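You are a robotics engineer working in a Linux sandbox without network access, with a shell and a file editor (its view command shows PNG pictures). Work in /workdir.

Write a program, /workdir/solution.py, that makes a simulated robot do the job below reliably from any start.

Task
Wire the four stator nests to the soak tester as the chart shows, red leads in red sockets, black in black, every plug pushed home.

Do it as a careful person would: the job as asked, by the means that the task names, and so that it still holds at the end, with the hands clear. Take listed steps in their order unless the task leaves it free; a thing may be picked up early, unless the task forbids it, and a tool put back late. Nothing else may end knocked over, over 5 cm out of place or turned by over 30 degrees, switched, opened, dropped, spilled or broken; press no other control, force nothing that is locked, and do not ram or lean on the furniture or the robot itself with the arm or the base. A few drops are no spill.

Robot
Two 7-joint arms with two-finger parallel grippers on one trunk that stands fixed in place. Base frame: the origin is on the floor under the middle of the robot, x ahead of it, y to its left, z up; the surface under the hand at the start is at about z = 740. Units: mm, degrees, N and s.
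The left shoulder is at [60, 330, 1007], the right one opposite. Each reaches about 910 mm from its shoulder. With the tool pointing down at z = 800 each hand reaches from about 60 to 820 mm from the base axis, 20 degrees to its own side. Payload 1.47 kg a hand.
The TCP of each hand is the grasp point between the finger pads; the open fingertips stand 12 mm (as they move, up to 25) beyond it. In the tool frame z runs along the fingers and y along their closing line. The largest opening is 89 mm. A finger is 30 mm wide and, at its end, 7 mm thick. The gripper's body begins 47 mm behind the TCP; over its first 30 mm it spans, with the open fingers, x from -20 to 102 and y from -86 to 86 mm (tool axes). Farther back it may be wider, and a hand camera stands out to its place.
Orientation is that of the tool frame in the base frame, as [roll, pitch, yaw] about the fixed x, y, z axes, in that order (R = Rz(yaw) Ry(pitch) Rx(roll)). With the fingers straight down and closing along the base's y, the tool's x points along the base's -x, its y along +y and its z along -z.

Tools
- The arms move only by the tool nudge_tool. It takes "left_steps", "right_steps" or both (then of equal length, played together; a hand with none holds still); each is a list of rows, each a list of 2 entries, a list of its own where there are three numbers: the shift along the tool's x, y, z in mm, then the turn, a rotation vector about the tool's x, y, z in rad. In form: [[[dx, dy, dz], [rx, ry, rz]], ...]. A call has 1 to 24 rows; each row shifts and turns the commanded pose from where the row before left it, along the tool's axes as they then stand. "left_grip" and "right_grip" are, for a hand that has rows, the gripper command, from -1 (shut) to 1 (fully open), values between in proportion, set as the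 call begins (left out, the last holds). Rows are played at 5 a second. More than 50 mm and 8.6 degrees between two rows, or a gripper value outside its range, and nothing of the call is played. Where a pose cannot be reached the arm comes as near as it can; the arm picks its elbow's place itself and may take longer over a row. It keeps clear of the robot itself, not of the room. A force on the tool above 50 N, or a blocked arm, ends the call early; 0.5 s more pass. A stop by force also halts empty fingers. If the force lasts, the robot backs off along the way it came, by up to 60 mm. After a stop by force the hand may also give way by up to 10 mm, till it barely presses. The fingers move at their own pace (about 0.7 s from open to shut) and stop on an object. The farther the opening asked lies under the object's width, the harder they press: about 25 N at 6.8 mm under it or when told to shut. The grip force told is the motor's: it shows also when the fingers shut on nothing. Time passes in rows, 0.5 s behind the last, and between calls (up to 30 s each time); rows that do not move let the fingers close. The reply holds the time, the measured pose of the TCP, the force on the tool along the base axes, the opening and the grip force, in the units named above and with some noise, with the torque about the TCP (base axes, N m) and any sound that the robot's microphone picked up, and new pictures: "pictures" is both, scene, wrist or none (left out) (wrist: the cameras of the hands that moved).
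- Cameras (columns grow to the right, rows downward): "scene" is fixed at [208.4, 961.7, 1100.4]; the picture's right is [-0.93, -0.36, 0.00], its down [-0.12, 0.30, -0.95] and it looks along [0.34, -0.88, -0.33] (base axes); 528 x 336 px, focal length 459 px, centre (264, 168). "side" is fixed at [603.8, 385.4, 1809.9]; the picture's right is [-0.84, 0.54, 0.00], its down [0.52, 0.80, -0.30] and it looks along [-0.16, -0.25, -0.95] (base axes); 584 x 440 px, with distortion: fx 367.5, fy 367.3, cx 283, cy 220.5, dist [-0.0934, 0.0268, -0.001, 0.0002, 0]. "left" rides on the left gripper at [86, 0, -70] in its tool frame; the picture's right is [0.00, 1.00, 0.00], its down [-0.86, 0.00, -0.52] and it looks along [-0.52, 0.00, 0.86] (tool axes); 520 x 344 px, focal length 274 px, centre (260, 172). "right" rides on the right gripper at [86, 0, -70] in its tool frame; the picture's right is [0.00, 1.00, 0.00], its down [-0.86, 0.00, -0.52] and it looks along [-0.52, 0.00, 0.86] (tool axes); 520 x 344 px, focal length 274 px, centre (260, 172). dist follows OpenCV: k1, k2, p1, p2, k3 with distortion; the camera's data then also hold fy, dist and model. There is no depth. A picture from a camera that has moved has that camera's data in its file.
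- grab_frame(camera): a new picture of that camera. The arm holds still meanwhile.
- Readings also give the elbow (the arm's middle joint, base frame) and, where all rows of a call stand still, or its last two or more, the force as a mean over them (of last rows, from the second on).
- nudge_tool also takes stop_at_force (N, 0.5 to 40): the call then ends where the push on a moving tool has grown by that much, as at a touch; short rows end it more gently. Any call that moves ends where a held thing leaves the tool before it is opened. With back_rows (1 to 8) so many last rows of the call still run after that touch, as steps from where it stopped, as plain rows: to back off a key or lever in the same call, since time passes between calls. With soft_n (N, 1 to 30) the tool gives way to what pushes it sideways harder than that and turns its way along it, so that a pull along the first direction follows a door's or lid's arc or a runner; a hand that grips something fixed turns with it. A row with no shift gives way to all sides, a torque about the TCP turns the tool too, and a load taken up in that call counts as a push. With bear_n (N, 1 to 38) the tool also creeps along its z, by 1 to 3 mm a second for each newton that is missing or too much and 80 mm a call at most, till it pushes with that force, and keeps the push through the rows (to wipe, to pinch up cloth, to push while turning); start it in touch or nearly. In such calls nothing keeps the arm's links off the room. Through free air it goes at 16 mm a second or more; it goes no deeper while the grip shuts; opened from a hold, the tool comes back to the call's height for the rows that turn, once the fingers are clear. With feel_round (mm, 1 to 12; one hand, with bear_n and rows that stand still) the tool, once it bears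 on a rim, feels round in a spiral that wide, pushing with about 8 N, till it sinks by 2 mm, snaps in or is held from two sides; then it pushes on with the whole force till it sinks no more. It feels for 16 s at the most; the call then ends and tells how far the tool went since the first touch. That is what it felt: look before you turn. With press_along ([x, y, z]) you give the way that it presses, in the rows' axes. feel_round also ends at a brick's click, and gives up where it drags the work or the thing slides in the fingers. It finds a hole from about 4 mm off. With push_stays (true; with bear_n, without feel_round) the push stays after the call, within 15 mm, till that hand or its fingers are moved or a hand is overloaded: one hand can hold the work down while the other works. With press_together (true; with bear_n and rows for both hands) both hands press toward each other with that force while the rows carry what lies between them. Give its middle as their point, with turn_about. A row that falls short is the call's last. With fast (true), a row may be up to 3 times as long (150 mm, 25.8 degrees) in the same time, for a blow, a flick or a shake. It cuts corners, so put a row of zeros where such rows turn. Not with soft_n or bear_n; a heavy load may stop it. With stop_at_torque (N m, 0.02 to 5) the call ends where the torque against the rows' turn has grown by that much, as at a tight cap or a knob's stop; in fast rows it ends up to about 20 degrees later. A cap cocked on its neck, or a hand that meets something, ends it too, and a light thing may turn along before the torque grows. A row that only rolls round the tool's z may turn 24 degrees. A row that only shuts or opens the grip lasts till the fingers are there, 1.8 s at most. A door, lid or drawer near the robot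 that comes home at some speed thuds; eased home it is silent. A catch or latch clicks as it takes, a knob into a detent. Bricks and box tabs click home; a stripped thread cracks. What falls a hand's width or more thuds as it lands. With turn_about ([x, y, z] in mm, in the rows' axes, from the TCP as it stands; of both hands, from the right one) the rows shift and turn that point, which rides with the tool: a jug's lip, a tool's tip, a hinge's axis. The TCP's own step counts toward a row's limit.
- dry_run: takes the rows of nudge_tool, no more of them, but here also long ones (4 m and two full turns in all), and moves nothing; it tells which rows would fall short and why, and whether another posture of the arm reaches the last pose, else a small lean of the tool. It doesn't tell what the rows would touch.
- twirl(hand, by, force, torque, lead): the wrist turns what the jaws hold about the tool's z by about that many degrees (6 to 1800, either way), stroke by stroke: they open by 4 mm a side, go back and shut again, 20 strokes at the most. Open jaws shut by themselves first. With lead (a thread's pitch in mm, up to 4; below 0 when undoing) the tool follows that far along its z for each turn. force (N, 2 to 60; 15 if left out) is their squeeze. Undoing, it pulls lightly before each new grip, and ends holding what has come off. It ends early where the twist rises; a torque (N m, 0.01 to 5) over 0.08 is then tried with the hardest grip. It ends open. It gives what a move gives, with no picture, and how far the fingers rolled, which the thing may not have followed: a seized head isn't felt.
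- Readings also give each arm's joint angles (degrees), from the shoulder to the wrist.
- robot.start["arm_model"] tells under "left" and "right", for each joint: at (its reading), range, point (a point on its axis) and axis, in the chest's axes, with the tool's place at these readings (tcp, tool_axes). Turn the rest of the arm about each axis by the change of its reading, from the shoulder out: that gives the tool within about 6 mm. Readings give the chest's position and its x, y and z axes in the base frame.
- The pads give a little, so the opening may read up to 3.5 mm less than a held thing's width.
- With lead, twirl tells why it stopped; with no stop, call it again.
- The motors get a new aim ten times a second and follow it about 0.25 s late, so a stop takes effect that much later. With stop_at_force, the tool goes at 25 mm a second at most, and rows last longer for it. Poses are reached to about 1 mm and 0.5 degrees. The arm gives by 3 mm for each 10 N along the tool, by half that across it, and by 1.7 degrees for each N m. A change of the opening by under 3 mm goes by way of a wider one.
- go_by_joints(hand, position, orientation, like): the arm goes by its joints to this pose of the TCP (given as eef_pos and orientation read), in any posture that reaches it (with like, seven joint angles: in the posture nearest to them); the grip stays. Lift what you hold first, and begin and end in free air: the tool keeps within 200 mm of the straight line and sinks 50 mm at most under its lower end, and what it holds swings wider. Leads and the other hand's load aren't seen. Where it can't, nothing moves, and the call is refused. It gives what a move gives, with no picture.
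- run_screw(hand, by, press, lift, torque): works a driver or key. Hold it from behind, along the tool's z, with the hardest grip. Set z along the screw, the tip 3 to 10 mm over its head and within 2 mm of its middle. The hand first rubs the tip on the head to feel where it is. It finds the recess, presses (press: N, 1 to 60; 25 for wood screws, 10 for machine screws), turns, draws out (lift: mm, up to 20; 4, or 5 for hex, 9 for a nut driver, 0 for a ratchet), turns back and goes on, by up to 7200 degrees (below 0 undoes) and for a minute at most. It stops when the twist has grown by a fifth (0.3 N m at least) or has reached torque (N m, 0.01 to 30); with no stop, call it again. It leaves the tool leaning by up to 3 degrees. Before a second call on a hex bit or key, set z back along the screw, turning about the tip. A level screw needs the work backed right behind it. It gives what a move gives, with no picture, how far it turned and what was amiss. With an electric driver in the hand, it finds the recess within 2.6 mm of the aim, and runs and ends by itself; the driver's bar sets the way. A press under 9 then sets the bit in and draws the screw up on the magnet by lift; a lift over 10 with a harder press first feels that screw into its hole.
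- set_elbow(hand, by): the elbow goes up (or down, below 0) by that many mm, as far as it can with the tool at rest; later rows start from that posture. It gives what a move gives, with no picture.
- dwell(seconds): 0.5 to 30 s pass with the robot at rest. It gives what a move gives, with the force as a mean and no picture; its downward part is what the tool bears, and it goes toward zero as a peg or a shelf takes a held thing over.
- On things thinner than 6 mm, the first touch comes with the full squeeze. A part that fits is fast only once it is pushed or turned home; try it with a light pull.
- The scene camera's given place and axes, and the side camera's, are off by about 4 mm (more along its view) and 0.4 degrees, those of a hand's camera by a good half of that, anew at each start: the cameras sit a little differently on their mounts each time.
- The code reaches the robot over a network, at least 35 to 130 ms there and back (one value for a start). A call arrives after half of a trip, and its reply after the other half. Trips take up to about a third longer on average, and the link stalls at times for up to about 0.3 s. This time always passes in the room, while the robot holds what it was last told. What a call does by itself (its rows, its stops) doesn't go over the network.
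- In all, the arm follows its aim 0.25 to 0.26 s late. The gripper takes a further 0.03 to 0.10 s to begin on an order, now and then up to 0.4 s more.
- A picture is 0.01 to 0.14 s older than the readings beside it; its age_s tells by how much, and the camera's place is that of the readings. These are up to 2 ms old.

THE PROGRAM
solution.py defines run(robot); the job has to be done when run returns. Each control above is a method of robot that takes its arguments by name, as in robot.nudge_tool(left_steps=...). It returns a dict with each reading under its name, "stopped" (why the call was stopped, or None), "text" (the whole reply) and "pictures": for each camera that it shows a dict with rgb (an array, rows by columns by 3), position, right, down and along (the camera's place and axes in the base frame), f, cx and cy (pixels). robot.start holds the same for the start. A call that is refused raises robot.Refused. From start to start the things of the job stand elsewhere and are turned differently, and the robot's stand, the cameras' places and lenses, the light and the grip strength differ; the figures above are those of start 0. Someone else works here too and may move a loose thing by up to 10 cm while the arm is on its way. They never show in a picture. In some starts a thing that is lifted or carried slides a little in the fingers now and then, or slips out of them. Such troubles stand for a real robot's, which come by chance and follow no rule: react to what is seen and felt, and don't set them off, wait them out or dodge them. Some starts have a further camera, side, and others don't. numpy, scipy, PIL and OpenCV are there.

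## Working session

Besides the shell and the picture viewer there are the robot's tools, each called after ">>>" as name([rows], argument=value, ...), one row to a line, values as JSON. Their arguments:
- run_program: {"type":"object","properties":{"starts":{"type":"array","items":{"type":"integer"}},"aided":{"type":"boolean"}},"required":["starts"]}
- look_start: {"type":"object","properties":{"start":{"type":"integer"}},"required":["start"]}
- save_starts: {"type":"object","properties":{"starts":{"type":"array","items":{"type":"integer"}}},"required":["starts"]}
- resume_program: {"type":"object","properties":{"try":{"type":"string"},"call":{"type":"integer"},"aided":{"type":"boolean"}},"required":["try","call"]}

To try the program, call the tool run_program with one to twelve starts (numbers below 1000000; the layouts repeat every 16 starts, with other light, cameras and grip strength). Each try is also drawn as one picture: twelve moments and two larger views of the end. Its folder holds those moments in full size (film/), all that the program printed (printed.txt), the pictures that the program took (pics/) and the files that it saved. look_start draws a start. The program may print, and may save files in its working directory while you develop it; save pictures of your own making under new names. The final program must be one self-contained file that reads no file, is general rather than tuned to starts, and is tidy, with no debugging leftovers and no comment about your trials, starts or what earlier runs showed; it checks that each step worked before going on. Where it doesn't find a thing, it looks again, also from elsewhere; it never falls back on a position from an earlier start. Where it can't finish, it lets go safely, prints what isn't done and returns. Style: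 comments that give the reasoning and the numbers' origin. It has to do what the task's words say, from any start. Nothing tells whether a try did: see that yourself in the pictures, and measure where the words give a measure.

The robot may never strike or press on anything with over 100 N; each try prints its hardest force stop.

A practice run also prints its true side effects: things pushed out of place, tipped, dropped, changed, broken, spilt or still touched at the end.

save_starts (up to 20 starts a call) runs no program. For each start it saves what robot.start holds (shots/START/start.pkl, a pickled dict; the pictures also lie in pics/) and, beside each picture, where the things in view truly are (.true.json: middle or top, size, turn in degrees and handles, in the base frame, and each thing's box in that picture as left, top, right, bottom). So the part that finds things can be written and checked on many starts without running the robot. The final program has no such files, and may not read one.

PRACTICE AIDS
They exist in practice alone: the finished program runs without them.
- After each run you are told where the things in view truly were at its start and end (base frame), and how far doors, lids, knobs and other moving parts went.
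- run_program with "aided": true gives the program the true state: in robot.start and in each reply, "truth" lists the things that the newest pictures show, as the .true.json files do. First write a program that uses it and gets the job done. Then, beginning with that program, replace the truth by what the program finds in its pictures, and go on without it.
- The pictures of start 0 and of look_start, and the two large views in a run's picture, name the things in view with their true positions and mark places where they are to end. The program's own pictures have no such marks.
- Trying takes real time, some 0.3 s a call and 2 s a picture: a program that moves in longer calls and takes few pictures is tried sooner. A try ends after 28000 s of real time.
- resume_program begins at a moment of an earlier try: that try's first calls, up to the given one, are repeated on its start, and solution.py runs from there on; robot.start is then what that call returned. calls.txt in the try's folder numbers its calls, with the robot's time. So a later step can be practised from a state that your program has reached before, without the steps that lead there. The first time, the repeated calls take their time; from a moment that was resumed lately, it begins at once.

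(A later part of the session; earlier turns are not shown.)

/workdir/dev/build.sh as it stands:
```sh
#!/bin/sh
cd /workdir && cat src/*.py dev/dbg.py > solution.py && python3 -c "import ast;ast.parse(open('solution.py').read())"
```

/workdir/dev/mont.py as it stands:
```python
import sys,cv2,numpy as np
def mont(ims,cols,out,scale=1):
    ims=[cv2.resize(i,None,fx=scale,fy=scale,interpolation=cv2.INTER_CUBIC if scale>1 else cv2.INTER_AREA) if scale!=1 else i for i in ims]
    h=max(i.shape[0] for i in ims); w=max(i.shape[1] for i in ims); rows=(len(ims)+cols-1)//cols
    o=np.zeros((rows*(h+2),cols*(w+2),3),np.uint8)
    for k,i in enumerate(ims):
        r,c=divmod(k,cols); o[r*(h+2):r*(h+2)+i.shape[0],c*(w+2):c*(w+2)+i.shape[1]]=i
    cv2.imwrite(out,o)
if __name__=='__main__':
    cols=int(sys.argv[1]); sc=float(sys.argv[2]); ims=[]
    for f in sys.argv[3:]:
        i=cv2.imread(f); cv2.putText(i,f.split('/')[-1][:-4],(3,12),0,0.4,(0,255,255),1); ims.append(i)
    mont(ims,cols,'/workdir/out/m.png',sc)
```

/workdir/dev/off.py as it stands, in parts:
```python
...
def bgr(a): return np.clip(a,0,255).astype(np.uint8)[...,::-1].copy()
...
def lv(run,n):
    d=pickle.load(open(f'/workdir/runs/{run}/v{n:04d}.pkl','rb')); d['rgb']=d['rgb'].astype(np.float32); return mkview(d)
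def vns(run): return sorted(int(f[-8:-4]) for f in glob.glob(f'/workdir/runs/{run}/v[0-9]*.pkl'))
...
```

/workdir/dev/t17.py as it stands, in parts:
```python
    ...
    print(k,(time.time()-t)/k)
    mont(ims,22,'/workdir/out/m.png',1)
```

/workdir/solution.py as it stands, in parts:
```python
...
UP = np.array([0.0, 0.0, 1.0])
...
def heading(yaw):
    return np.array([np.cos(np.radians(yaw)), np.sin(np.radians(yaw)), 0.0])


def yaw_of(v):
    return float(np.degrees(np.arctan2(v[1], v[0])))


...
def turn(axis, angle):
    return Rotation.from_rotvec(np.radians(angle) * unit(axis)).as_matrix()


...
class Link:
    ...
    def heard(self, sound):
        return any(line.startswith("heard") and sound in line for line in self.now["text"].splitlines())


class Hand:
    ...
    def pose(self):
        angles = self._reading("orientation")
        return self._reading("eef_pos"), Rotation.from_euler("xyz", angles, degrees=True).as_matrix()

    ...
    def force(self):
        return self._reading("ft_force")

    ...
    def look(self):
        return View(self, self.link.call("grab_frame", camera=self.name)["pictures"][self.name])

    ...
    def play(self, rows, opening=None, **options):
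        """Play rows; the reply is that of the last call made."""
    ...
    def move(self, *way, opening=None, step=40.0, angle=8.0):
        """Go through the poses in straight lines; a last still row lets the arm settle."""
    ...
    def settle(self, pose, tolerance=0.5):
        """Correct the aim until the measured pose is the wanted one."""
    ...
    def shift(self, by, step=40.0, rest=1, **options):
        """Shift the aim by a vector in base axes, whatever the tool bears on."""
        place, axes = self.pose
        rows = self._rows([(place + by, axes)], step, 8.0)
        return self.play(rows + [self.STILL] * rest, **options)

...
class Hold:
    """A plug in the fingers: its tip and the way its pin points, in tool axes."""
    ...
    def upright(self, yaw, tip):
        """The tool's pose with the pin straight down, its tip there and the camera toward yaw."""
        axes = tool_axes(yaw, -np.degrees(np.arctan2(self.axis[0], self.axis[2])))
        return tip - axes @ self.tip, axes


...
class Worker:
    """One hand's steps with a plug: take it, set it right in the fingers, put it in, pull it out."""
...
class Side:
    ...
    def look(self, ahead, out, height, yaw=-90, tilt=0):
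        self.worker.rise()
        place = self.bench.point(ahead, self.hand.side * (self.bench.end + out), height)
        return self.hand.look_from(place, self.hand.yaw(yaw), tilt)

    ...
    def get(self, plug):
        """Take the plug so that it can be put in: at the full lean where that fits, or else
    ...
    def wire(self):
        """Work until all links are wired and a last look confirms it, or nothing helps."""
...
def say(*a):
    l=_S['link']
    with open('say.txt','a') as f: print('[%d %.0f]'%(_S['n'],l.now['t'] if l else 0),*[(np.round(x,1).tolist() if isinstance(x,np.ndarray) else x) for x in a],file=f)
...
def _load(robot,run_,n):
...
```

```bash
cd /workdir; python3 dev/pp.py -q 016_start2[3-9] 016_start3? | cut -c1-250; python3 dev/pp.py 016_start16 | grep -E "push|feel| f[0-9]" | sed 's/.*>/>/' | cut -c1-150 | head -34
```

```text
> black 1 -170 f83 [-0.4,-0.2,-15.4] ok
> black C -170 f116 [0.2,-0.4,-15.4] ok
> red A 150 f149 [0.2,-0.2,-16.1] ok
> red 2 160 f183 [-0.8,1.7,-14.7] ok
> red 1 -170 f215 [0.4,0.1,-15.6] ok
> red C -170 f245 [0.1,-0.9,-16] ok
> black A 150 f278 [-0.3,0.3,-16] ok
> black 2 170 f376 [-0.5,-0,-15.5] ok
> black D -150 f436 [0.4,-0.4,-16] ok
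> black 3 -150 f466 [-0.2,-0.1,-15.4] ok
> red D -160 f497 [-0.4,0.2,-16.5] ok
> red 3 -150 f555 [-0.1,0.4,-15.6] ok
> red 4 -180 f586 [-0.1,0.3,-16.2] ok
> red B 170 f615 [0.5,0.6,-15.3] ok
> black 4 170 f647 [0.4,0.7,-16.3] ok
> black B 170 f678 [1.1,-0.9,-13.4] False sweep push [-0.9,-0.2,-13.1] False
> black B -160 f750 [0.4,-1.1,-13.5] False sweep push [1,-1.5,-13.6] False
> black 4 -160 f803 [-0.2,0,-15] ok sweep
> black B -160 f842 [-0.5,0.5,-14.6] False sweep push [0.5,1.1,-8.2] False
> black B 170 f889 [-0.7,0.9,-14.7] False sweep push [1.5,0.9,-8.5] False
> black 4 170 f941 [-0.8,0.7,-14.8] ok sweep
> black B 170 f1001 [-0.9,1.1,-12.8] False sweep push [2,0.8,-5.7] False
> black B -160 f1051 [-2,-2.1,-14.2] False sweep push [-2.3,-2.4,-14.9] False
> black 4 -160 f1103 [1.6,-6.4,-14.5] False sweep push [-1.8,-1.8,-15.9] False
> black 4 170 f1202 [2.1,-0.2,-16.4] ok sweep
> black B -160 f1236 [-0.5,0.4,-13] False sweep push [1.4,1.1,-7] False
> black B 170 f1282 [-1.5,1.8,-14.8] False sweep push [1.8,1,-8.4] False
> black 4 110 f1336 [0.3,0.5,-14.6] ok sweep
> black B 170 f1440 [-1.5,-1.8,-14.6] False sweep push [-3.1,-0.5,-14.6] False
> black 4 70 f1494 [0.7,0.7,-14.4] ok sweep
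> black B -160 f1582 [-0.7,0.8,-13.3] False sweep push [0.5,0.1,-7.7] False
> black 4 -160 f1635 [0,-0.4,-14.9] ok sweep
> black B -110 f1672 [0.6,-0.5,-11.9] False sweep push [1.6,1.5,-6.1] False
> black 4 110 f1718 [0.1,1.7,-14.8] ok sweepTraceback (most recent call last):
  File "/workdir/dev/pp.py", line 10, in <module>
    for l in open(f'/workdir/runs/{run}/say.txt' if __import__('os').path.exists(f'/workdir/runs/{run}/say.txt') else f'/workdir/runs/{run}/printed.txt'):
             ~~~~^^^^^^^^^^^^^^^^^^^^^^^^^^^^^^^^^^^^^^^^^^^^^^^^^^^^^^^^^^^^^^^^^^^^^^^^^^^^^^^^^^^^^^^^^^^^^^^^^^^^^^^^^^^^^^^^^^^^^^^^^^^^^^^^^^^^^^^^
FileNotFoundError: [Errno 2] No such file or directory: '/workdir/runs/016_start2[3-9]/printed.txt'
```

```bash
cd /workdir && python3 dev/pp.py -q 016_start2{3,4,6,7,8,9} 016_start3{0,1} | cut -c1-230; sed -n '/^67[5-9] /p;/^68[0-6] /p' runs/016_start16/log.txt | cut -c1-200;  sed -n '/^84[2-9] /p' runs/016_start16/log.txt | cut -c1-200; python3 -c "
exec(open('/workdir/dev/off.py').read())
print([n for n in vns('016_start16') if 670<n<690 or 835<n<850 or 745<n<760])"
```

```text
== 016_start23
227 TROUBLE there is no way to socket red 2
408 TAKE [526,-413] -119 d264/32 s8.75 s1.5 > red B 170 f431 [-0.3,0.1,-14.8] ok
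442 TAKE [765,-257] 56 s1.5 SP [568,-432] -100 286 -0.1 > red D -150 f461 [0.2,0.3,-11.8] False push [3,1.5,-5.8] False
469 TROUBLE the plug does not snap home
== 016_start24
509 TAKE [503,-290] -117 d242/44 s-3 s0.25 > black B 170 f533 [0.4,0.9,-11.7] False sweep push [1.6,1,-5.4] False
541 TROUBLE the plug does not snap home
560 loose [(204,47,0.86,True),(171,66,0.71,False)] of 3 2
592 FETCH [639,-176] 25 0 0 cl 0.08 to [561,-149] 60 touch 4.3 touch 5.3
605 TROUBLE the plug cannot be gripped anew there
656 loose [] of 0 0
656 TROUBLE the lead's other plug is not seen within reach
669 loose [] of 0 0
669 PULL OUT
676 !! heard: pop SP [568,-330] -100 286 -0.2 > black D -160 f688 [-0.2,-0.4,-15.1] ok sweep
733 votes (1,3) True [0,0]
== 016_start26
516 TAKE [629,-366] -63 60 -15 d295/28 s0 > black B 170 f534 [4.3,3.8,-3.8] False f537 [-9,-4.9,-20] False push [-1.2,1.1,-15.3] False
545 TROUBLE the plug does not snap home
== 016_start27
118 TAKE [683,348] -100 s0.75 SP [668,498] 90 256 0.0 > red A 150 f138 [1.2,-0.7,-10.9] False push [2.6,-1.2,-5.3] False
146 TROUBLE the plug does not snap home
== 016_start28
534 FETCH [641,-253] -5 0 0 cl 0.02 to [520,-199] 60 s14.5/6.9 s2 SP [617,-384] -90 286 -0.4 > black D -150 f571 [0.4,-0.2,-16.2] ok
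== 016_start29
156 TROUBLE there is no clear way down
== 016_start30
91 FETCH [637,410] 115 20 0 to [620,413] 90.0 d220/43 s4.25 s2.25 s3.25 s3.25 s2 > red 2 150 f135 [0,-0.4,-15.3] ok
569 TAKE [475,-393] -120 d247/43 s-1 > black B 170 f588 [-0.4,1,-12.5] False sweep push [1,1.1,-6.1] False
596 TROUBLE the plug does not snap home
== 016_start31
593 votes (1,3) True [0,0]
675 941.5 nudge r n=3 [599.0, 101.3, 816.3] [180.0, 30.2, 170.0] F[0.4, 0.4, 0.3] w12.1 J[68, 47, -30, 90, -8, 31, -115] 
676 944.4 nudge r n=12 [596.1, 99.7, 819.1] [180.0, 30.2, 170.0] F[0.2, -0.1, -0.3] w12.1 J[68, 46, -31, 91, -8, 31, -115] 
677 945.4 nudge r n=2 [597.3, 100.2, 818.9] [180.0, 30.2, 170.0] F[-0.9, -0.6, -0.8] w12.1 J[68, 46, -31, 90, -7, 31, -115] 
678 963.6 nudge r n=3 [598.4, 99.3, 802.3] [-179.8, 32.8, 171.4] F[4.1, 5.3, 5.3] w12.1 J[68, 48, -30, 92, -12, 27, -111] 
680 965.1 nudge r n=1 [598.3, 99.4, 802.4] [-179.8, 32.8, 171.4] F[-0.5, 1.1, 1.4] w17.4 J[68, 48, -30, 92, -12, 27, -111] 
681 966.0 nudge r n=2 [596.2, 96.8, 803.6] [-178.9, 29.1, 170.3] F[1.5, 1.5, 1.3] w17.9 J[65, 47, -27, 90, -10, 32, -114] 
682 967.0 nudge r n=1 [595.9, 99.1, 803.7] [-179.5, 29.1, 170.0] F[2.1, 6.2, -0.2] w12.6 J[65, 47, -27, 90, -10, 32, -114] 
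683 969.0 nudge r n=7 [596.4, 100.0, 802.6] [180.0, 29.9, 169.6] F[-2.0, 3.5, 14.1] w12.3 J[66, 47, -28, 90, -10, 30, -112] 
685 971.4 nudge r n=8 [595.7, 94.9, 815.2] [-178.9, 29.2, 170.1] F[-0.3, 0.7, -0.9] w12.3 J[65, 45, -27, 90, -11, 33, -114] 
686 972.8 nudge r n=4 [596.9, 100.5, 914.6] [-179.8, 30.3, 170.2] F[-0.3, -0.3, -1.4] w12.3 J[67, 37, -29, 87, -12, 42, -117] 
842 1208.9 nudge r n=3 [596.7, 90.1, 801.7] [-179.6, 36.1, -160.2] F[0.3, 0.3, 0.8] w12.2 J[166, -74, -105, 100, -113, 60, -102] stopped in row 3 (right hand): it sank and bears again, or is held from
844 1209.9 nudge r n=1 [596.8, 89.8, 801.7] [-179.5, 36.1, -160.1] F[0.2, -1.3, 0.6] w16.7 J[166, -74, -105, 100, -113, 60, -102] 
845 1211.0 nudge r n=2 [596.7, 90.1, 808.4] [179.9, 30.4, -159.9] F[-0.8, 0.3, -0.9] w16.7 J[167, -74, -103, 96, -105, 62, -110] 
846 1212.2 nudge r n=1 [596.8, 90.1, 808.6] [179.9, 30.4, -159.9] F[0.0, -0.4, -0.3] w12.2 J[167, -74, -103, 96, -105, 62, -110] 
847 1214.2 nudge r n=7 [597.7, 90.7, 808.1] [179.8, 30.9, -160.1] F[-1.8, -2.9, 13.4] w12.2 J[167, -74, -104, 97, -105, 62, -109] 
849 1216.5 nudge r n=8 [597.2, 89.2, 822.5] [179.9, 30.0, -160.0] F[0.4, 0.5, -0.3] w12.2 J[166, -73, -102, 96, -103, 63, -111] 
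[674, 679, 684, 747, 751, 756, 838, 843, 848]
```

```bash
cd /workdir && sed -n '/^13[5-9] /p;/^14[0-6] /p' runs/016_start27/log.txt | cut -c1-260; python3 - <<'EOF'
exec(open('/workdir/dev/off.py').read())
ims=[]
for run,a,b in (('016_start27',134,146),('016_start23',457,469),('016_start24',528,541),('016_start30',583,596),('016_start16',674,686)):
    for n in [n for n in vns(run) if a<=n<=b][-3:]:
        v=lv(run,n); im=bgr(255*(v.rgb/255)**0.7)[100:300,130:390]; im=cv2.resize(im,None,fx=1.5,fy=1.5,interpolation=cv2.INTER_CUBIC); cv2.putText(im,run[-2:]+' '+str(n),(5,20),0,0.6,(0,255,255),2); ims.append(im)
mont(ims,3,'/workdir/out/m.png',1)
EOF
```

```text
135 187.9 nudge l n=7 [649.3, 253.1, 866.5] [180.0, 29.9, 149.9] F[-0.5, 0.6, -0.5] w12.2 J[-55, 37, 60, 120, -47, 19, -175] 
137 189.3 nudge l n=3 [650.6, 252.6, 820.7] [-179.9, 30.3, 149.9] F[0.9, 0.4, 0.2] w12.2 J[-51, 43, 55, 118, -61, 16, -166] 
138 192.4 nudge l n=3 [651.5, 252.0, 807.3] [179.6, 32.3, 149.4] F[-1.5, -0.2, 0.5] w12.2 J[-48, 44, 50, 118, -65, 11, -162] stopped in row 3 (left hand): it sank and bears again, or is held from two sides; the commanded pose is now the measured one
140 193.5 nudge l n=1 [652.3, 251.4, 807.3] [179.6, 32.3, 149.4] F[0.5, -0.3, 0.4] w17.1 J[-48, 44, 50, 118, -65, 11, -162] 
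141 194.5 nudge l n=2 [650.1, 252.9, 814.3] [-179.9, 30.0, 149.9] F[0.0, 0.0, 0.0] w17.1 J[-50, 44, 54, 118, -62, 16, -166] 
142 195.9 nudge l n=1 [650.1, 252.9, 814.2] [-179.9, 30.0, 149.9] F[-0.1, -0.2, 0.0] w12.4 J[-50, 44, 54, 118, -62, 16, -166] 
143 197.9 nudge l n=7 [652.9, 251.5, 812.9] [179.8, 31.2, 149.6] F[-1.8, -0.1, 15.4] w12.4 J[-49, 44, 52, 118, -63, 14, -164] 
145 200.2 nudge l n=8 [650.9, 252.7, 827.6] [-180.0, 30.0, 149.9] F[0.4, 0.0, 0.0] w12.4 J[-52, 43, 56, 118, -59, 17, -167] 
146 201.6 nudge l n=4 [650.0, 251.5, 918.1] [-179.9, 30.0, 150.0] F[0.2, -0.3, 0.3] w12.4 J[-65, 43, 77, 117, -54, 32, -171] 
```

View /workdir/out/m.png

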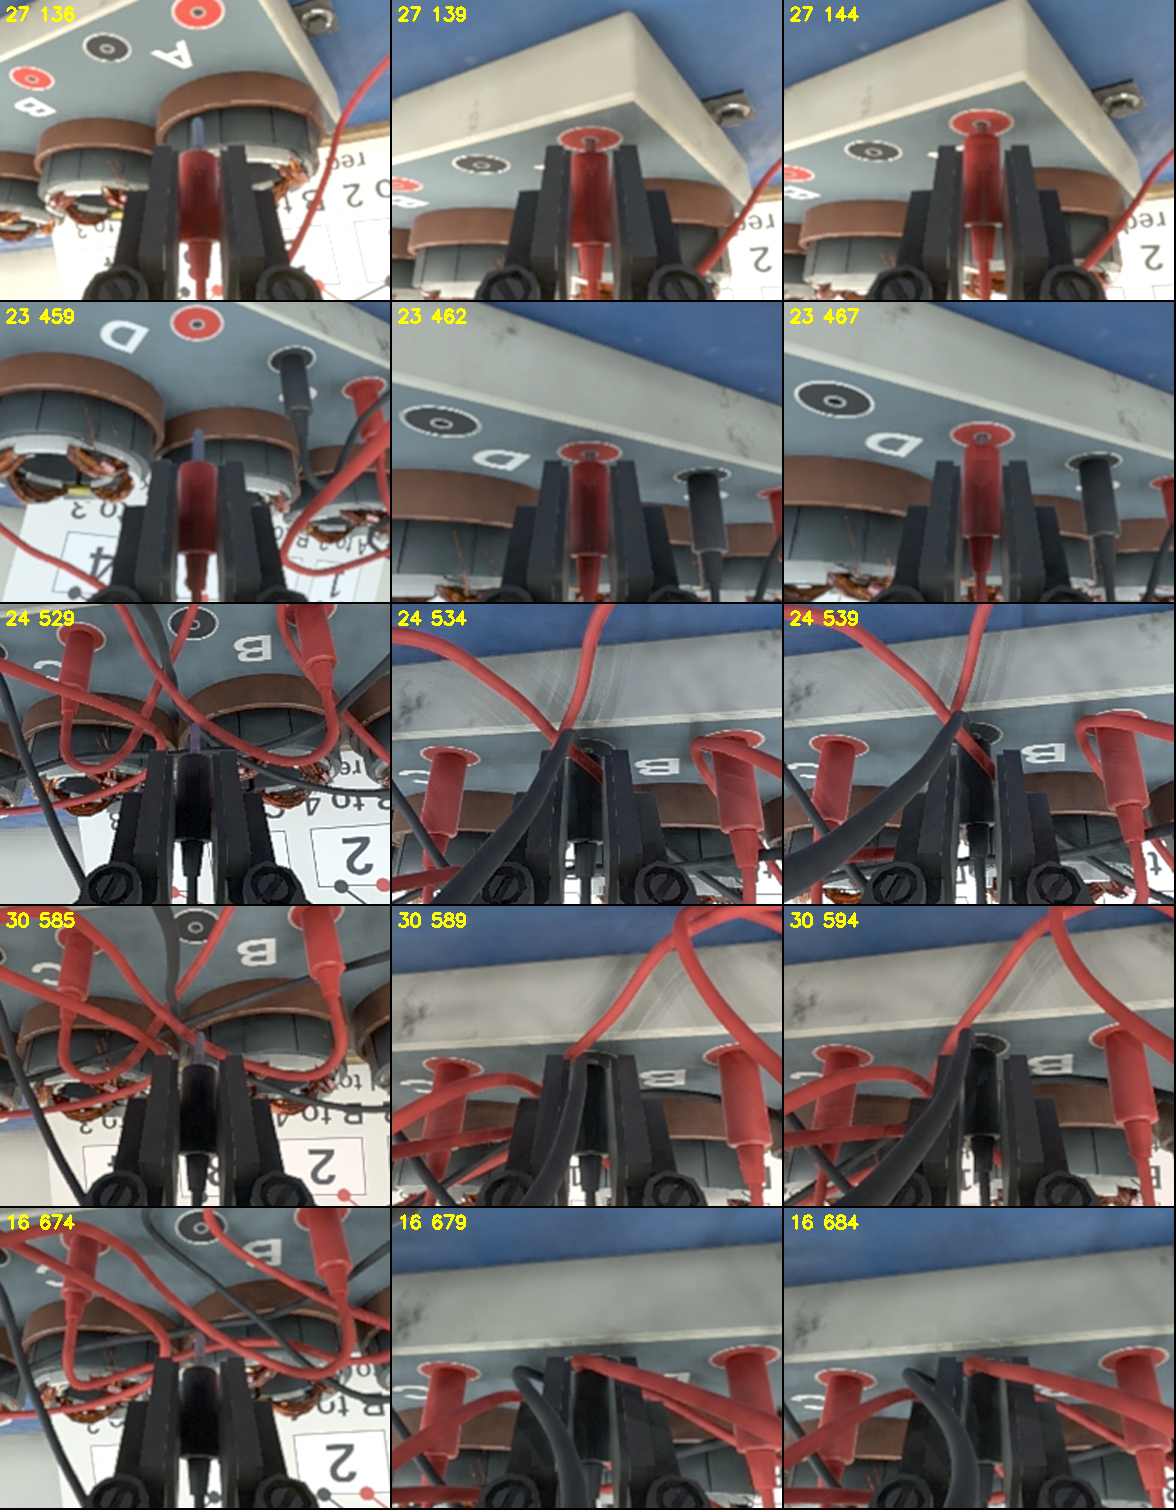

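```bash
cd /workdir && python3 dev/pp.py 016_start29 | sed 's/ .*>/ >/' | cut -c1-100 | tr '\n' ';'; echo; for r in 22 27 31; do python3 dev/pp.py 016_start$r | grep -E "> (red|black) B" | sed 's/ .*>/ >/' | cut -c1-130; done; grep -h "heard" runs/016_start29/log.txt | grep -v "heard: snap" | cut -c1-250
```

```text
== 016_start29;57 > black 1 -170 f79 [-0.8,1.8,-16.6] ok;90 > black C -170 f109 [-0,-1,-15.1] ok;120 > red A 150 f143 [-1.1,0.4,-16.8] ok;154 TAKE [681,468] 110 d227/33;156 TROUBLE there is no clear way down;169 > red 2 -180 f202 [-0.3,-0.6,-15.8] ok;213 > red 1 -170 f234 [-0.6,0.3,-16.2] ok;245 > red C -170 f264 [0,-0.9,-13.2] ok;275 > black A -170 f296 [-0.4,-0.2,-15.7] ok;307 > black 2 170 f330 [0.3,-0.7,-15.7] ok;341 votes (1,3) False [0,0];367 > black D -150 f392 [0.3,-0.1,-15.5] ok;403 > black 3 -150 f425 [-0.8,0.6,-15.6] ok;436 > red D -170 f457 [-0.4,-0.5,-16.2] ok;468 > red 3 -150 f490 [-0.9,-0.4,-16] ok;501 > black 4 160 f524 [-0.5,0.8,-16.2] ok;535 > black B 170 f577 [-0.6,0.9,-15.2] ok sweep;588 > red 4 -180 f623 [-0.5,1.1,-16.1] ok;634 > red B 170 f656 [-0.7,1.7,-16.1] ok;667 votes (0,0) True [0,1];
739 > black B -180 f763 [0.3,0,-13.9] ok
856 > red B -160 f904 [0.4,0.1,-15] ok
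557 > red B 170 f578 [-0.2,1,-14.7] ok sweep
620 > black B 170 f637 [-0.2,1.1,-14.5] ok
375 > red B 170 f392 [0.2,0.8,-14.1] ok
558 > black B 170 f582 [0.2,-0,-13.9] ok sweep
```

```bash
cd /workdir && ls runs/016_start27/s0*.pkl | head -4 && sh dev/build.sh && cat >> solution.py <<'EOF'
def exp(side):
    hand=side.hand; hole=side.bench.sockets[1,0]; p,a=hand.pose
    hold=Hold((p,a),np.array([hole[0],hole[1],p[2]-820.7+773]),-UP); yaw=yaw_of(a[:,1])+90
    h=heading(yaw); l=heading(yaw+90)
    def rep(tag):
        p,a=hand.pose; tip=p+a@hold.tip-hole; ax=a@hold.axis; F=hand.force
        print(tag,'tip %.1f %.1f %.1f tilt %.1f %.1f F %.1f %.1f %.1f'%(tip@h,tip@l,tip[2],np.degrees(ax@h),np.degrees(ax@l),F@h,F@l,F[2]),'SNAP'*hand.link.heard('snap'),'POP'*hand.link.heard('pop'))
    for tilt in (0,-3):
        R=turn(l,tilt); b=R@hold.upright(yaw,hole)[1]; pose=(hole+3*UP-b@hold.tip,b)
        hand.settle(pose,0.4); rep('T%d'%tilt)
        hand.shift(-11*UP,step=2); rep(' ')
        for i in range(9):
            hand.shift(-2*UP,step=2); rep(' ')
            if hand.force[2]>24: break
        hand.look()
        hand.shift(36*UP,step=4); rep('out')
        hand.move((pose[0]+10*UP,pose[1]))
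    raise SystemExit
RESUME=('016_start27',107,exp)
def run(robot):
    try: RESUME[2](_load(robot,*RESUME[:2]))
    except SystemExit: pass
EOF
python3 - <<'EOF'
import re,glob,numpy as np
R=[]
for run in glob.glob('/workdir/runs/01[56]_*'):
    L={int(l.split()[0]):l for l in open(run+'/log.txt')}
    for l in open(run+'/say.txt'):
        m=re.match(r'\[(\d+) \d+\] feel \[(.*)\] (\w+)',l)
        if m and not(run.endswith('16') and int(m[1])>680):
            n=int(m[1]); v=[float(x) for x in m[2].split(',')]; o=re.findall(r'\[(.*?)\]',L[n]); k=n-1
            dt=float(L[n].split()[1])-float(L[k].split()[1])
            R.append((v[2],float(o[1].split(',')[1]),m[3]=='True',dt,float(o[3].split(',')[5])))
R=np.array(R); print(len(R))
for lo,hi in ((-25,-17),(-17,-16),(-16,-15.3),(-15.3,-14.5),(-14.5,-13),(-13,0)):
    s=R[(R[:,0]>lo)&(R[:,0]<=hi)]; print(lo,hi,len(s),'pitch',np.percentile(s[:,1],[10,50,90]).round(1),'ok',s[:,2].mean().round(2),'dt',np.percentile(s[:,3],[10,50,90]).round(1),'j6',np.percentile(s[:,4],[10,50,90]))
EOF
```

```text
runs/016_start27/s0054.pkl
runs/016_start27/s0082.pkl
runs/016_start27/s0110.pkl
runs/016_start27/s0151.pkl
236
-25 -17 12 pitch [31.9 34.4 36.9] ok 0.92 dt [ 4.8  5.9 13.7] j6 [-14.8  -1.5  22.2]
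-17 -16 75 pitch [32.7 33.7 34.7] ok 1.0 dt [4.4 4.7 9.7] j6 [-9.6  8.  28.8]
-16 -15.3 94 pitch [32.5 33.2 33.7] ok 1.0 dt [4.2 4.4 4.7] j6 [-8.  14.5 54.4]
-15.3 -14.5 39 pitch [31.8 32.4 33.1] ok 1.0 dt [3.9 4.3 6.2] j6 [-6.4 22.  39.2]
-14.5 -13 9 pitch [29.7 32.7 33.5] ok 0.78 dt [ 3.6  4.3 17.3] j6 [17.4 27.  42.8]
-13 0 7 pitch [30.4 32.3 32.9] ok 0.0 dt [ 3.2  3.6 17.4] j6 [ 3.8 29.  52.2]
```

```bash
cd /workdir && sed -i "s/RESUME=('016_start27',107,exp)/RESUME=('016_start27',110,exp)/" solution.py
```

```text
(no output)
```

>>> resume_program(try="016_start27", call=137)

```text
start 27: the program ran to its end; ended at 234 s after 34 calls; force stops 0; side effects: soak red lead2 b is still touched; picture: runs/017_start27/film.png
truly, at the start (base frame, mm): red lead middle [449.0, 485.0, 743.0]; red plug middle [459.0, 376.0, 746.0], turned 21.0 degrees; red plug middle [496.0, 386.0, 746.0], turned 131.0 degrees; black lead middle [493.0, -303.0, 744.0]; black plug middle [468.0, -196.0, 746.0], turned -174.0 degrees; black plug middle [506.0, -195.0, 746.0], turned 180.0 degrees; red lead middle [549.0, -289.0, 743.0]; red plug middle [564.0, -182.0, 746.0], turned 179.0 degrees; red plug middle [600.0, -192.0, 746.0], turned -62.0 degrees; black lead middle [595.0, 440.0, 743.0]; black plug middle [563.0, 335.0, 746.0], turned 166.0 degrees; black plug middle [601.0, 331.0, 746.0], turned 3.0 degrees; red lead middle [682.0, 455.0, 743.0]; red plug middle [645.0, 352.0, 746.0], turned -5.0 degrees; red plug middle [682.0, 346.0, 746.0], turned 106.0 degrees; black lead middle [657.0, -310.0, 743.0]
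truly, at the end (base frame, mm): red lead middle [449.0, 485.0, 743.0]; red plug middle [459.0, 376.0, 746.0], turned 21.0 degrees; red plug middle [496.0, 386.0, 746.0], turned 131.0 degrees; black lead middle [493.0, -303.0, 744.0]; black plug middle [468.0, -196.0, 746.0], turned -174.0 degrees; black plug middle [506.0, -195.0, 746.0], turned 180.0 degrees; red lead middle [549.0, -289.0, 743.0]; red plug middle [564.0, -182.0, 746.0], turned 179.0 degrees; red plug middle [600.0, -192.0, 746.0], turned -62.0 degrees; black lead middle [627.0, 102.0, 803.0]; black plug middle [667.0, -1.0, 787.0], turned 150.0 degrees; black plug middle [554.0, 195.0, 782.0], turned -162.0 degrees; red lead middle [729.0, 309.0, 781.0]; red plug middle [689.0, 465.0, 746.0], turned 22.0 degrees; red plug middle [672.0, 240.0, 820.0], turned 159.0 degrees; black lead middle [657.0, -310.0, 743.0]
T0 tip 0.1 -0.5 2.8 tilt 0.0 -0.8 F -0.2 0.1 0.1  
  tip -3.3 -0.0 -1.9 tilt -0.8 -0.9 F 0.6 0.9 8.4  
  tip -4.2 -0.0 -2.0 tilt -1.0 -1.0 F -0.1 -0.6 10.8  
  tip -4.7 -0.0 -2.1 tilt -1.2 -1.0 F -0.4 -0.6 12.3  
  tip -5.7 0.1 -2.3 tilt -1.5 -1.1 F -0.4 -0.3 14.5  
  tip -7.0 0.7 -2.9 tilt -1.7 -1.1 F -1.6 1.0 15.8  
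  tip -7.6 0.9 -3.4 tilt -1.9 -1.1 F -3.3 0.4 17.9  
  tip -7.6 0.5 -6.2 tilt -1.9 -1.1 F -3.8 0.7 16.7  
  tip -8.3 0.6 -7.9 tilt -1.9 -1.1 F -3.6 0.3 16.0  
  tip -8.1 1.2 -9.7 tilt -1.9 -1.1 F -3.9 -0.4 16.6  
  tip -8.1 1.1 -12.1 tilt -1.9 -1.2 F -4.8 -0.6 17.2  
out tip -1.2 -0.2 10.0 tilt 0.0 -0.8 F 0.1 -0.1 -1.1  
T-3 tip -0.8 0.3 3.3 tilt 3.0 -0.7 F -0.6 -0.7 -0.1  
  tip -0.4 0.2 -6.8 tilt 3.0 -0.7 F -0.9 0.0 -0.1  
  tip -0.7 0.1 -8.8 tilt 3.0 -0.7 F 0.5 -0.6 0.1  
  tip -0.4 0.1 -11.4 tilt 3.0 -0.7 F -0.3 -0.7 0.7  
  tip -0.6 0.3 -11.6 tilt 2.9 -0.7 F 1.6 0.4 3.2  
  tip -1.1 0.2 -13.6 tilt 2.8 -0.8 F 0.9 0.4 3.2  
  tip -1.2 0.2 -14.0 tilt 2.6 -0.8 F 0.9 0.7 5.0  
  tip -2.1 0.1 -14.7 tilt 2.5 -0.9 F 0.2 0.6 6.7  
  tip -3.5 0.1 -15.4 tilt 2.3 -0.9 F 0.5 -0.3 8.0  
  tip -3.9 0.2 -15.7 tilt 2.1 -0.9 F -0.1 1.1 9.7  
  tip -4.6 0.3 -16.2 tilt 1.9 -1.0 F -1.1 -0.2 11.3  
out tip -2.0 0.3 10.1 tilt 3.0 -0.7 F 0.0 -0.2 0.2
```

```bash
cd /workdir && sh dev/build.sh && cat >> solution.py <<'EOF'
class Done(BaseException): pass
def put_in(self,socket,yaw,sweep):
    hand,hold,hole=self.hand,self.hold,self.bench.sockets[socket]
    h=heading(yaw); l=heading(yaw+90)
    def rep():
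        p,a=hand.pose; tip=p+a@hold.tip-hole; ax=a@hold.axis; F=hand.force
        return '(%.1f %.1f %.1f t%.1f F%.0f %.0f%s)'%(tip@h,tip@l,tip[2],np.degrees(ax@h),F@h,F[2],' SNAP'*hand.link.heard('snap')+' POP'*hand.link.heard('pop'))
    def z():
        hand.look(); T=[t for t in hand.link.now.get('truth') or [] if t['name'].endswith(' plug') and np.hypot(*(np.array(t['centre'][:2])-hole[:2]))<8]
        return [(t['centre'],t['size']) for t in T][:1]
    def pose(tilt,height):
        b=turn(l,tilt)@hold.upright(yaw,hole)[1]; return hole+height*UP-b@hold.tip,b
    hand.move(pose(0,3))
    for tilt in (0,-4,4):
        hand.settle(pose(tilt,3),0.6)
        hand.play([hand.STILL]*3,bear_n=6,feel_round=5,press_along=hold.axis.tolist())
        s='T%d feel %s'%(tilt,rep())
        p,a=hand.pose; tip=p+a@hold.tip; aim=pose(tilt,0); aim=(aim[0]+(tip-hole)*[1,1,0],aim[1])
        for i in range(14):
            hand.move((np.append(aim[0][:2],hand.pose[0][2]-2),aim[1]))
            if i%2 or hand.link.heard('snap'): s+=rep()
            if hand.force[2]>20: break
        print(s,z())
        for i in range(6):
            hand.move((np.append(aim[0][:2],hand.pose[0][2]+7),aim[1]))
            if hand.link.heard('pop'): print('  ',rep())
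            if hand.pose[0][2]>aim[0][2]+2: break
    raise Done
Worker.put_in=put_in
def run(robot):
    try: _load(robot,'016_start27',54).wire()
    except Done: pass
EOF
```

```text
(no output)
```

>>> resume_program(try="016_start27", call=54, aided=true)

```text
start 27: the program ran to its end; ended at 172 s after 76 calls; force stops 0; side effects: soak black lead1 b is still touched; picture: runs/018_start27/film.png
truly, at the start (base frame, mm): red lead middle [449.0, 485.0, 743.0]; red plug middle [459.0, 376.0, 746.0], turned 21.0 degrees; red plug middle [496.0, 386.0, 746.0], turned 131.0 degrees; black lead middle [493.0, -303.0, 744.0]; black plug middle [468.0, -196.0, 746.0], turned -174.0 degrees; black plug middle [506.0, -195.0, 746.0], turned 180.0 degrees; red lead middle [549.0, -289.0, 743.0]; red plug middle [564.0, -182.0, 746.0], turned 179.0 degrees; red plug middle [600.0, -192.0, 746.0], turned -62.0 degrees; black lead middle [595.0, 440.0, 743.0]; black plug middle [563.0, 335.0, 746.0], turned 166.0 degrees; black plug middle [601.0, 331.0, 746.0], turned 3.0 degrees; red lead middle [682.0, 455.0, 743.0]; red plug middle [645.0, 352.0, 746.0], turned -5.0 degrees; red plug middle [682.0, 346.0, 746.0], turned 106.0 degrees; black lead middle [657.0, -310.0, 743.0]
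truly, at the end (base frame, mm): red lead middle [449.0, 485.0, 743.0]; red plug middle [459.0, 376.0, 746.0], turned 21.0 degrees; red plug middle [496.0, 386.0, 746.0], turned 131.0 degrees; black lead middle [493.0, -303.0, 744.0]; black plug middle [468.0, -196.0, 746.0], turned -174.0 degrees; black plug middle [506.0, -195.0, 746.0], turned 180.0 degrees; red lead middle [549.0, -289.0, 743.0]; red plug middle [564.0, -182.0, 746.0], turned 179.0 degrees; red plug middle [600.0, -192.0, 746.0], turned -62.0 degrees; black lead middle [611.0, 287.0, 785.0]; black plug middle [578.0, 446.0, 746.0], turned 21.0 degrees; black plug middle [556.0, 191.0, 800.0], turned -143.0 degrees; red lead middle [682.0, 455.0, 743.0]; red plug middle [645.0, 352.0, 746.0], turned -5.0 degrees; red plug middle [682.0, 346.0, 746.0], turned 106.0 degrees; black lead middle [657.0, -310.0, 743.0]
T0 feel (0.5 1.5 -12.6 t-1.1 F-1 6)(0.4 1.3 -15.1 t0.4 F-1 9 SNAP)(0.4 1.0 -16.3 t-0.0 F1 15)(-0.2 1.1 -16.7 t0.1 F5 22) [([555.0, 194.0, 782.0], [12.0, 12.0, 52.0])]
   (1.5 7.4 0.3 t-0.8 F-0 -1 POP)
T-4 feel (1.9 0.2 -11.4 t2.7 F-1 2)(1.8 0.4 -11.6 t3.7 F3 8)(1.6 0.4 -14.5 t3.9 F2 8)(1.6 0.2 -16.2 t4.0 F2 9 SNAP)(1.6 0.3 -16.3 t3.9 F5 15)(1.5 0.2 -16.5 t3.8 F6 19) [([555.0, 195.0, 782.0], [12.0, 12.0, 52.0])]
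   (2.3 0.7 -2.0 t3.8 F-0 -1 POP)
T4 feel (0.4 0.5 -10.2 t-5.7 F-0 1)(0.1 0.2 -11.1 t-4.0 F3 8)(-0.6 0.2 -12.5 t-4.3 F1 11)(-1.1 0.1 -15.9 t-4.2 F-3 11 SNAP)(-1.0 0.2 -15.8 t-4.3 F-4 18)(-1.0 0.3 -15.9 t-4.3 F-7 24) [([553.0, 194.0, 783.0], [12.0, 12.0, 52.0])]
   (0.7 4.8 4.6 t-5.0 F0 1 POP)
```

```bash
cd /workdir && python3 - <<'EOF'
exec(open('/workdir/dev/off.py').read())
ims=[]; run='016_start16'
for f in (750,842,889,1236):
    N=vns(run); for_=[max(n for n in N if n<f)]+[n for n in N if f<n<f+9][:2]
    for k,n in enumerate(for_):
        v=lv(run,n); im=bgr(255*(v.rgb/255)**0.55); im=im[70:230,155:365] if k==0 else im[140:260,181:339]; im=cv2.resize(im,(420,320),interpolation=cv2.INTER_CUBIC); cv2.putText(im,str(n),(5,20),0,0.6,(0,255,255),2); ims.append(im)
mont(ims,3,'/workdir/out/m.png',1)
EOF
```

```text
(no output)
```

View /workdir/out/m.png

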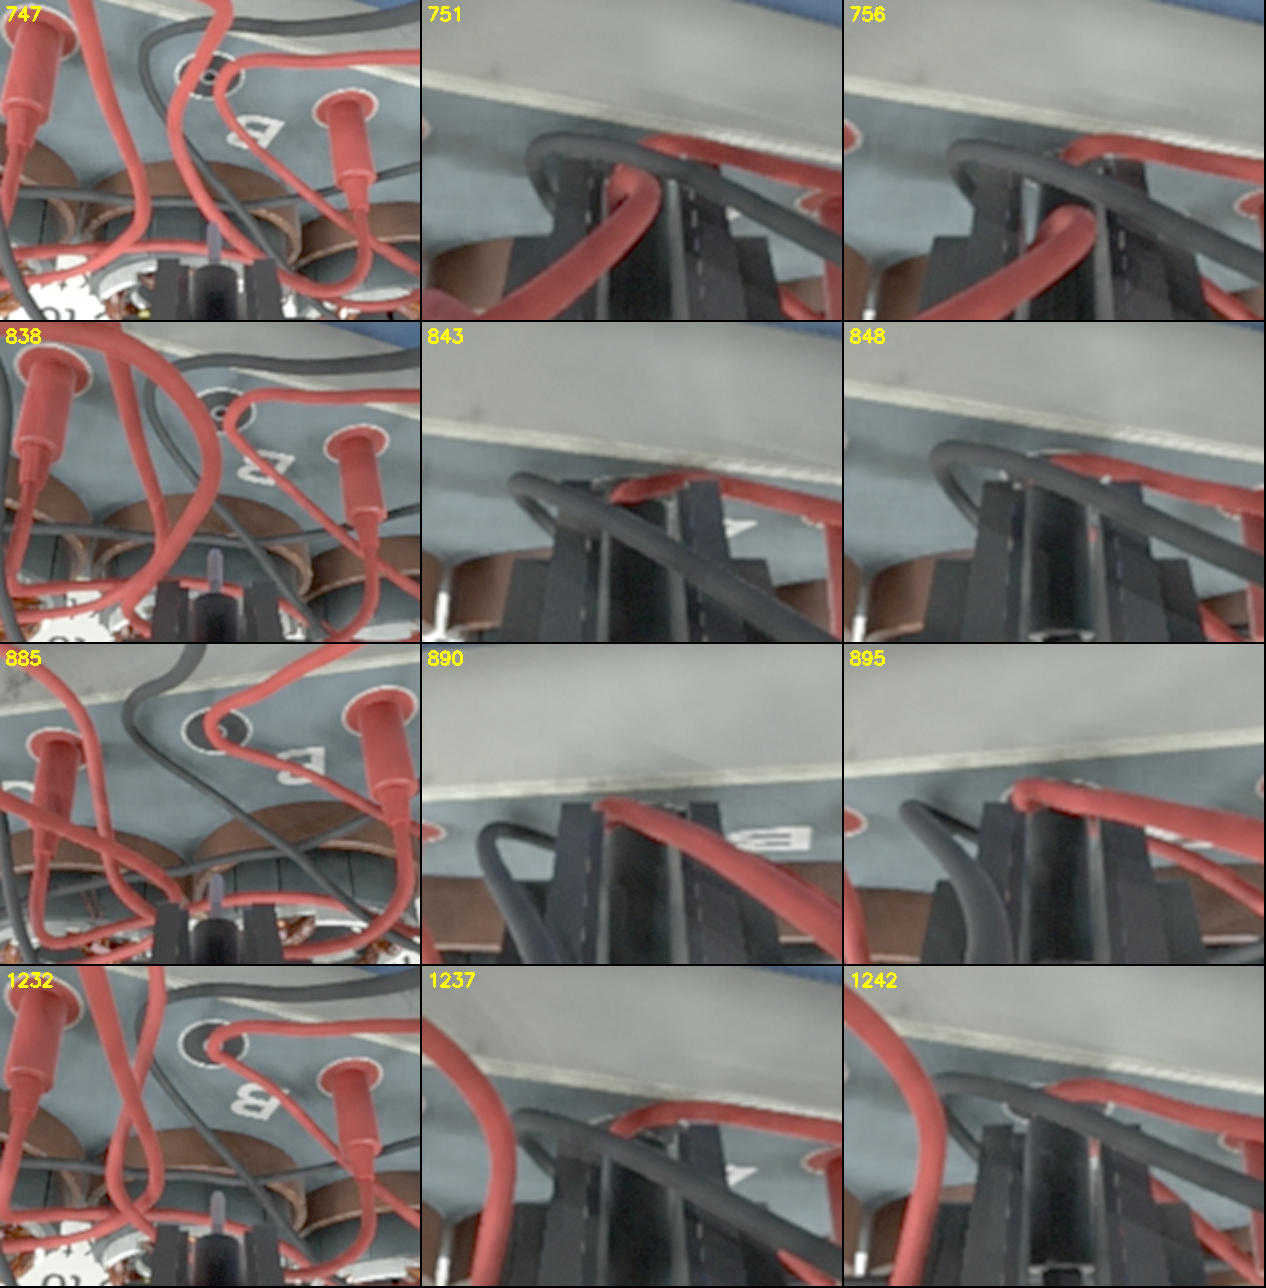

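```bash
cd /workdir && python3 dev/pp.py 016_start22 | cut -c1-210; python3 dev/pp.py 016_start16 270 380 | cut -c1-200;  python3 dev/pp.py 016_start23 180 270 | cut -c1-200
```

```text
== 016_start22
57 TAKE [695,371] -92 s1 SP [667,548] 90 256 0.3 > red A 150 f79 [0.7,0.1,-15.6] ok
90 TAKE [678,511] 112 60 -15 d220/39 s2.75 s1.5 > red 2 150 f114 [0.2,-0.4,-15.8] ok
125 TAKE [742,429] -77 s-0.25 SP [667,530] 90 286 -0.2 > black A -130 f147 [-2,5.3,-7.8] False sweep push [-4.1,-2.1,-18.4] False
155 TROUBLE the plug does not snap home
170 TAKE [515,402] -111 s-2 s0 SP [509,544] 100 256 0.3 > red 1 -160 f194 [0.6,0.9,-16.8] ok
205 TAKE [526,520] 130 d230/29 s0.5 > red C -160 f223 [0.7,-0.7,-15.6] ok
234 TAKE [684,536] 82 s0.5 SP [554,530] 90 286 -0.2 > black 1 -180 f258 [-0.3,-0.6,-15.9] ok
269 loose [(245,45,0.87,True),(128,172,0.59,False)] of 3 1
269 TAKE [537,488] 138 cl 0.01 s-2.25 s-1.25 > black C -160 f291 [0.3,-0.5,-15] ok
302 TAKE [588,349] -18 60 -30 cl 0.54 touch 11.2 touch 11.2
319 TROUBLE a finger comes down on something
336 TAKE [596,366] -24 60 -15 cl 0.31 touch 12.2 touch 12.2
353 TROUBLE a finger comes down on something
376 FETCH [588,350] -17 -25 30 cl 0.38 to [450,373] -75.0 touch 7.7 touch 7.4
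395 TROUBLE a finger comes down on something
412 FETCH [594,364] -29 40 -30 cl 0.3 to [490,393] -60 touch 6.4 touch 5.7
431 TROUBLE a finger comes down on something
448 TAKE [589,350] -15 60 -30 cl 0.49
457 TROUBLE the fingers do not close well on the plug (24.2 mm)
480 FETCH [591,345] -29 20 -15 cl 0.32 to [650,373] -60 touch 9.4 touch 8.5
499 TROUBLE a finger comes down on something
516 FETCH [591,345] -28 20 -15 cl 0.32 to [650,373] -60 touch 9.1 touch 13.0
534 TROUBLE a finger comes down on something
565 TAKE [678,-122] 93 s-1.75 SP [667,-333] -90 286 -0.3 > black D -150 f587 [-0.2,-0.7,-15.8] ok
598 TAKE [687,-271] -107 60 15 d224/66 s0.5 > black 3 -150 f616 [0.5,-0.2,-16.1] ok
627 TAKE [736,-187] 84 s-0.25 SP [667,-286] -90 286 -0.3 > red D -170 f650 [0.2,0.2,-15.8] ok
661 FETCH [681,-273] -96 20 0 to [671,-268] -90.0 d274/19 s4.25 s1.25 > red 3 -150 f692 [-0.2,-0.6,-16.1] ok
703 TAKE [510,-172] 76 s-2.25 s-0.5 SP [505,-329] -100 286 0.0 > black 4 170 f728 [-0.3,-0.1,-15.8] ok
739 TAKE [516,-289] -124 cl 0.01 d245/41 s-2.25 s-0.75 > black B -180 f763 [0.3,0,-13.9] ok
774 TAKE [588,-175] 88 60 15 s0.25 SP [554,-286] -90 286 -0.4 > red 4 -180 f793 [3.2,4.3,-4.5] False f796 [-3.6,5.5,-14.2] False push [1.4,-0.4,-14.1] False
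804 TROUBLE the plug does not snap home
813 !! heard: thud
823 TAKE [615,-170] 98 cl 0.01 s0.5 SP [603,-281] -80 286 -0.3 > red 4 150 f845 [0.1,0.1,-16.1] ok sweep
856 FETCH [625,-225] -29 0 0 to [631,-249] -75.0 d237/60 s4.75 s5 s3 s2.25 s-1 > red B -160 f904 [0.4,0.1,-15] ok
915 votes (0,0) True [0,1]
923 TAKE [590,357] -43 60 -15 cl 0.34
927 TROUBLE the plug is not where it was seen
944 TAKE [591,344] -28 60 -30 cl 0.31
953 TROUBLE the fingers do not close well on the plug (24.6 mm)
964 votes (0,7) True [0,1]
964 votes (1,7) True [0,1]
976 FETCH [589,361] -57 40 -15 cl 0.12 to [570,393] -60 touch 2.5 touch 2.4 s2.75 s0.5 SP [617,526] 100 286 -0.3 > black A 150 f1014 [0.1,-0.1,-15.3] ok sweep
1025 FETCH [641,475] 120 20 0 to [630,493] 90.0 d232/56
1040 TROUBLE the plug cannot be gripped anew there
1057 TAKE [629,492] 108 cl 0.02 d251/1 s-0.5 > black 2 170 f1077 [-0.4,-0.5,-16.3] ok
1088 votes (0,7) True [0,1]
1088 votes (1,7) True [0,1]
== 016_start16
 > black A 150 f278 [-0.3,0.3,-16] ok
289 FETCH [653,426] 109 20 0 to [640,443] 75.0 d235/65 s4 s4.25 s2.75 s9 s2.5 s2.75
331 TROUBLE the fingers do not close well on the plug (28.4 mm)
348 FETCH [645,464] 96 20 0 to [640,463] 90.0 d272/22 s-1.25 > black 2 170 f376 [-0.5,-0,-15.5] ok
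== 016_start23
183 TAKE [609,280] -118 s-1.75 SP [617,398] 90 256 0.0 > red A 160 f204 [-0.1,-0.5,-14.9] ok
215 TAKE [642,369] 110 d228/38 s0
227 TROUBLE there is no way to socket red 2
245 FETCH [642,368] 110 20 0 to [640,363] 90.0 d227/39 s-1.25 > red 2 160
```

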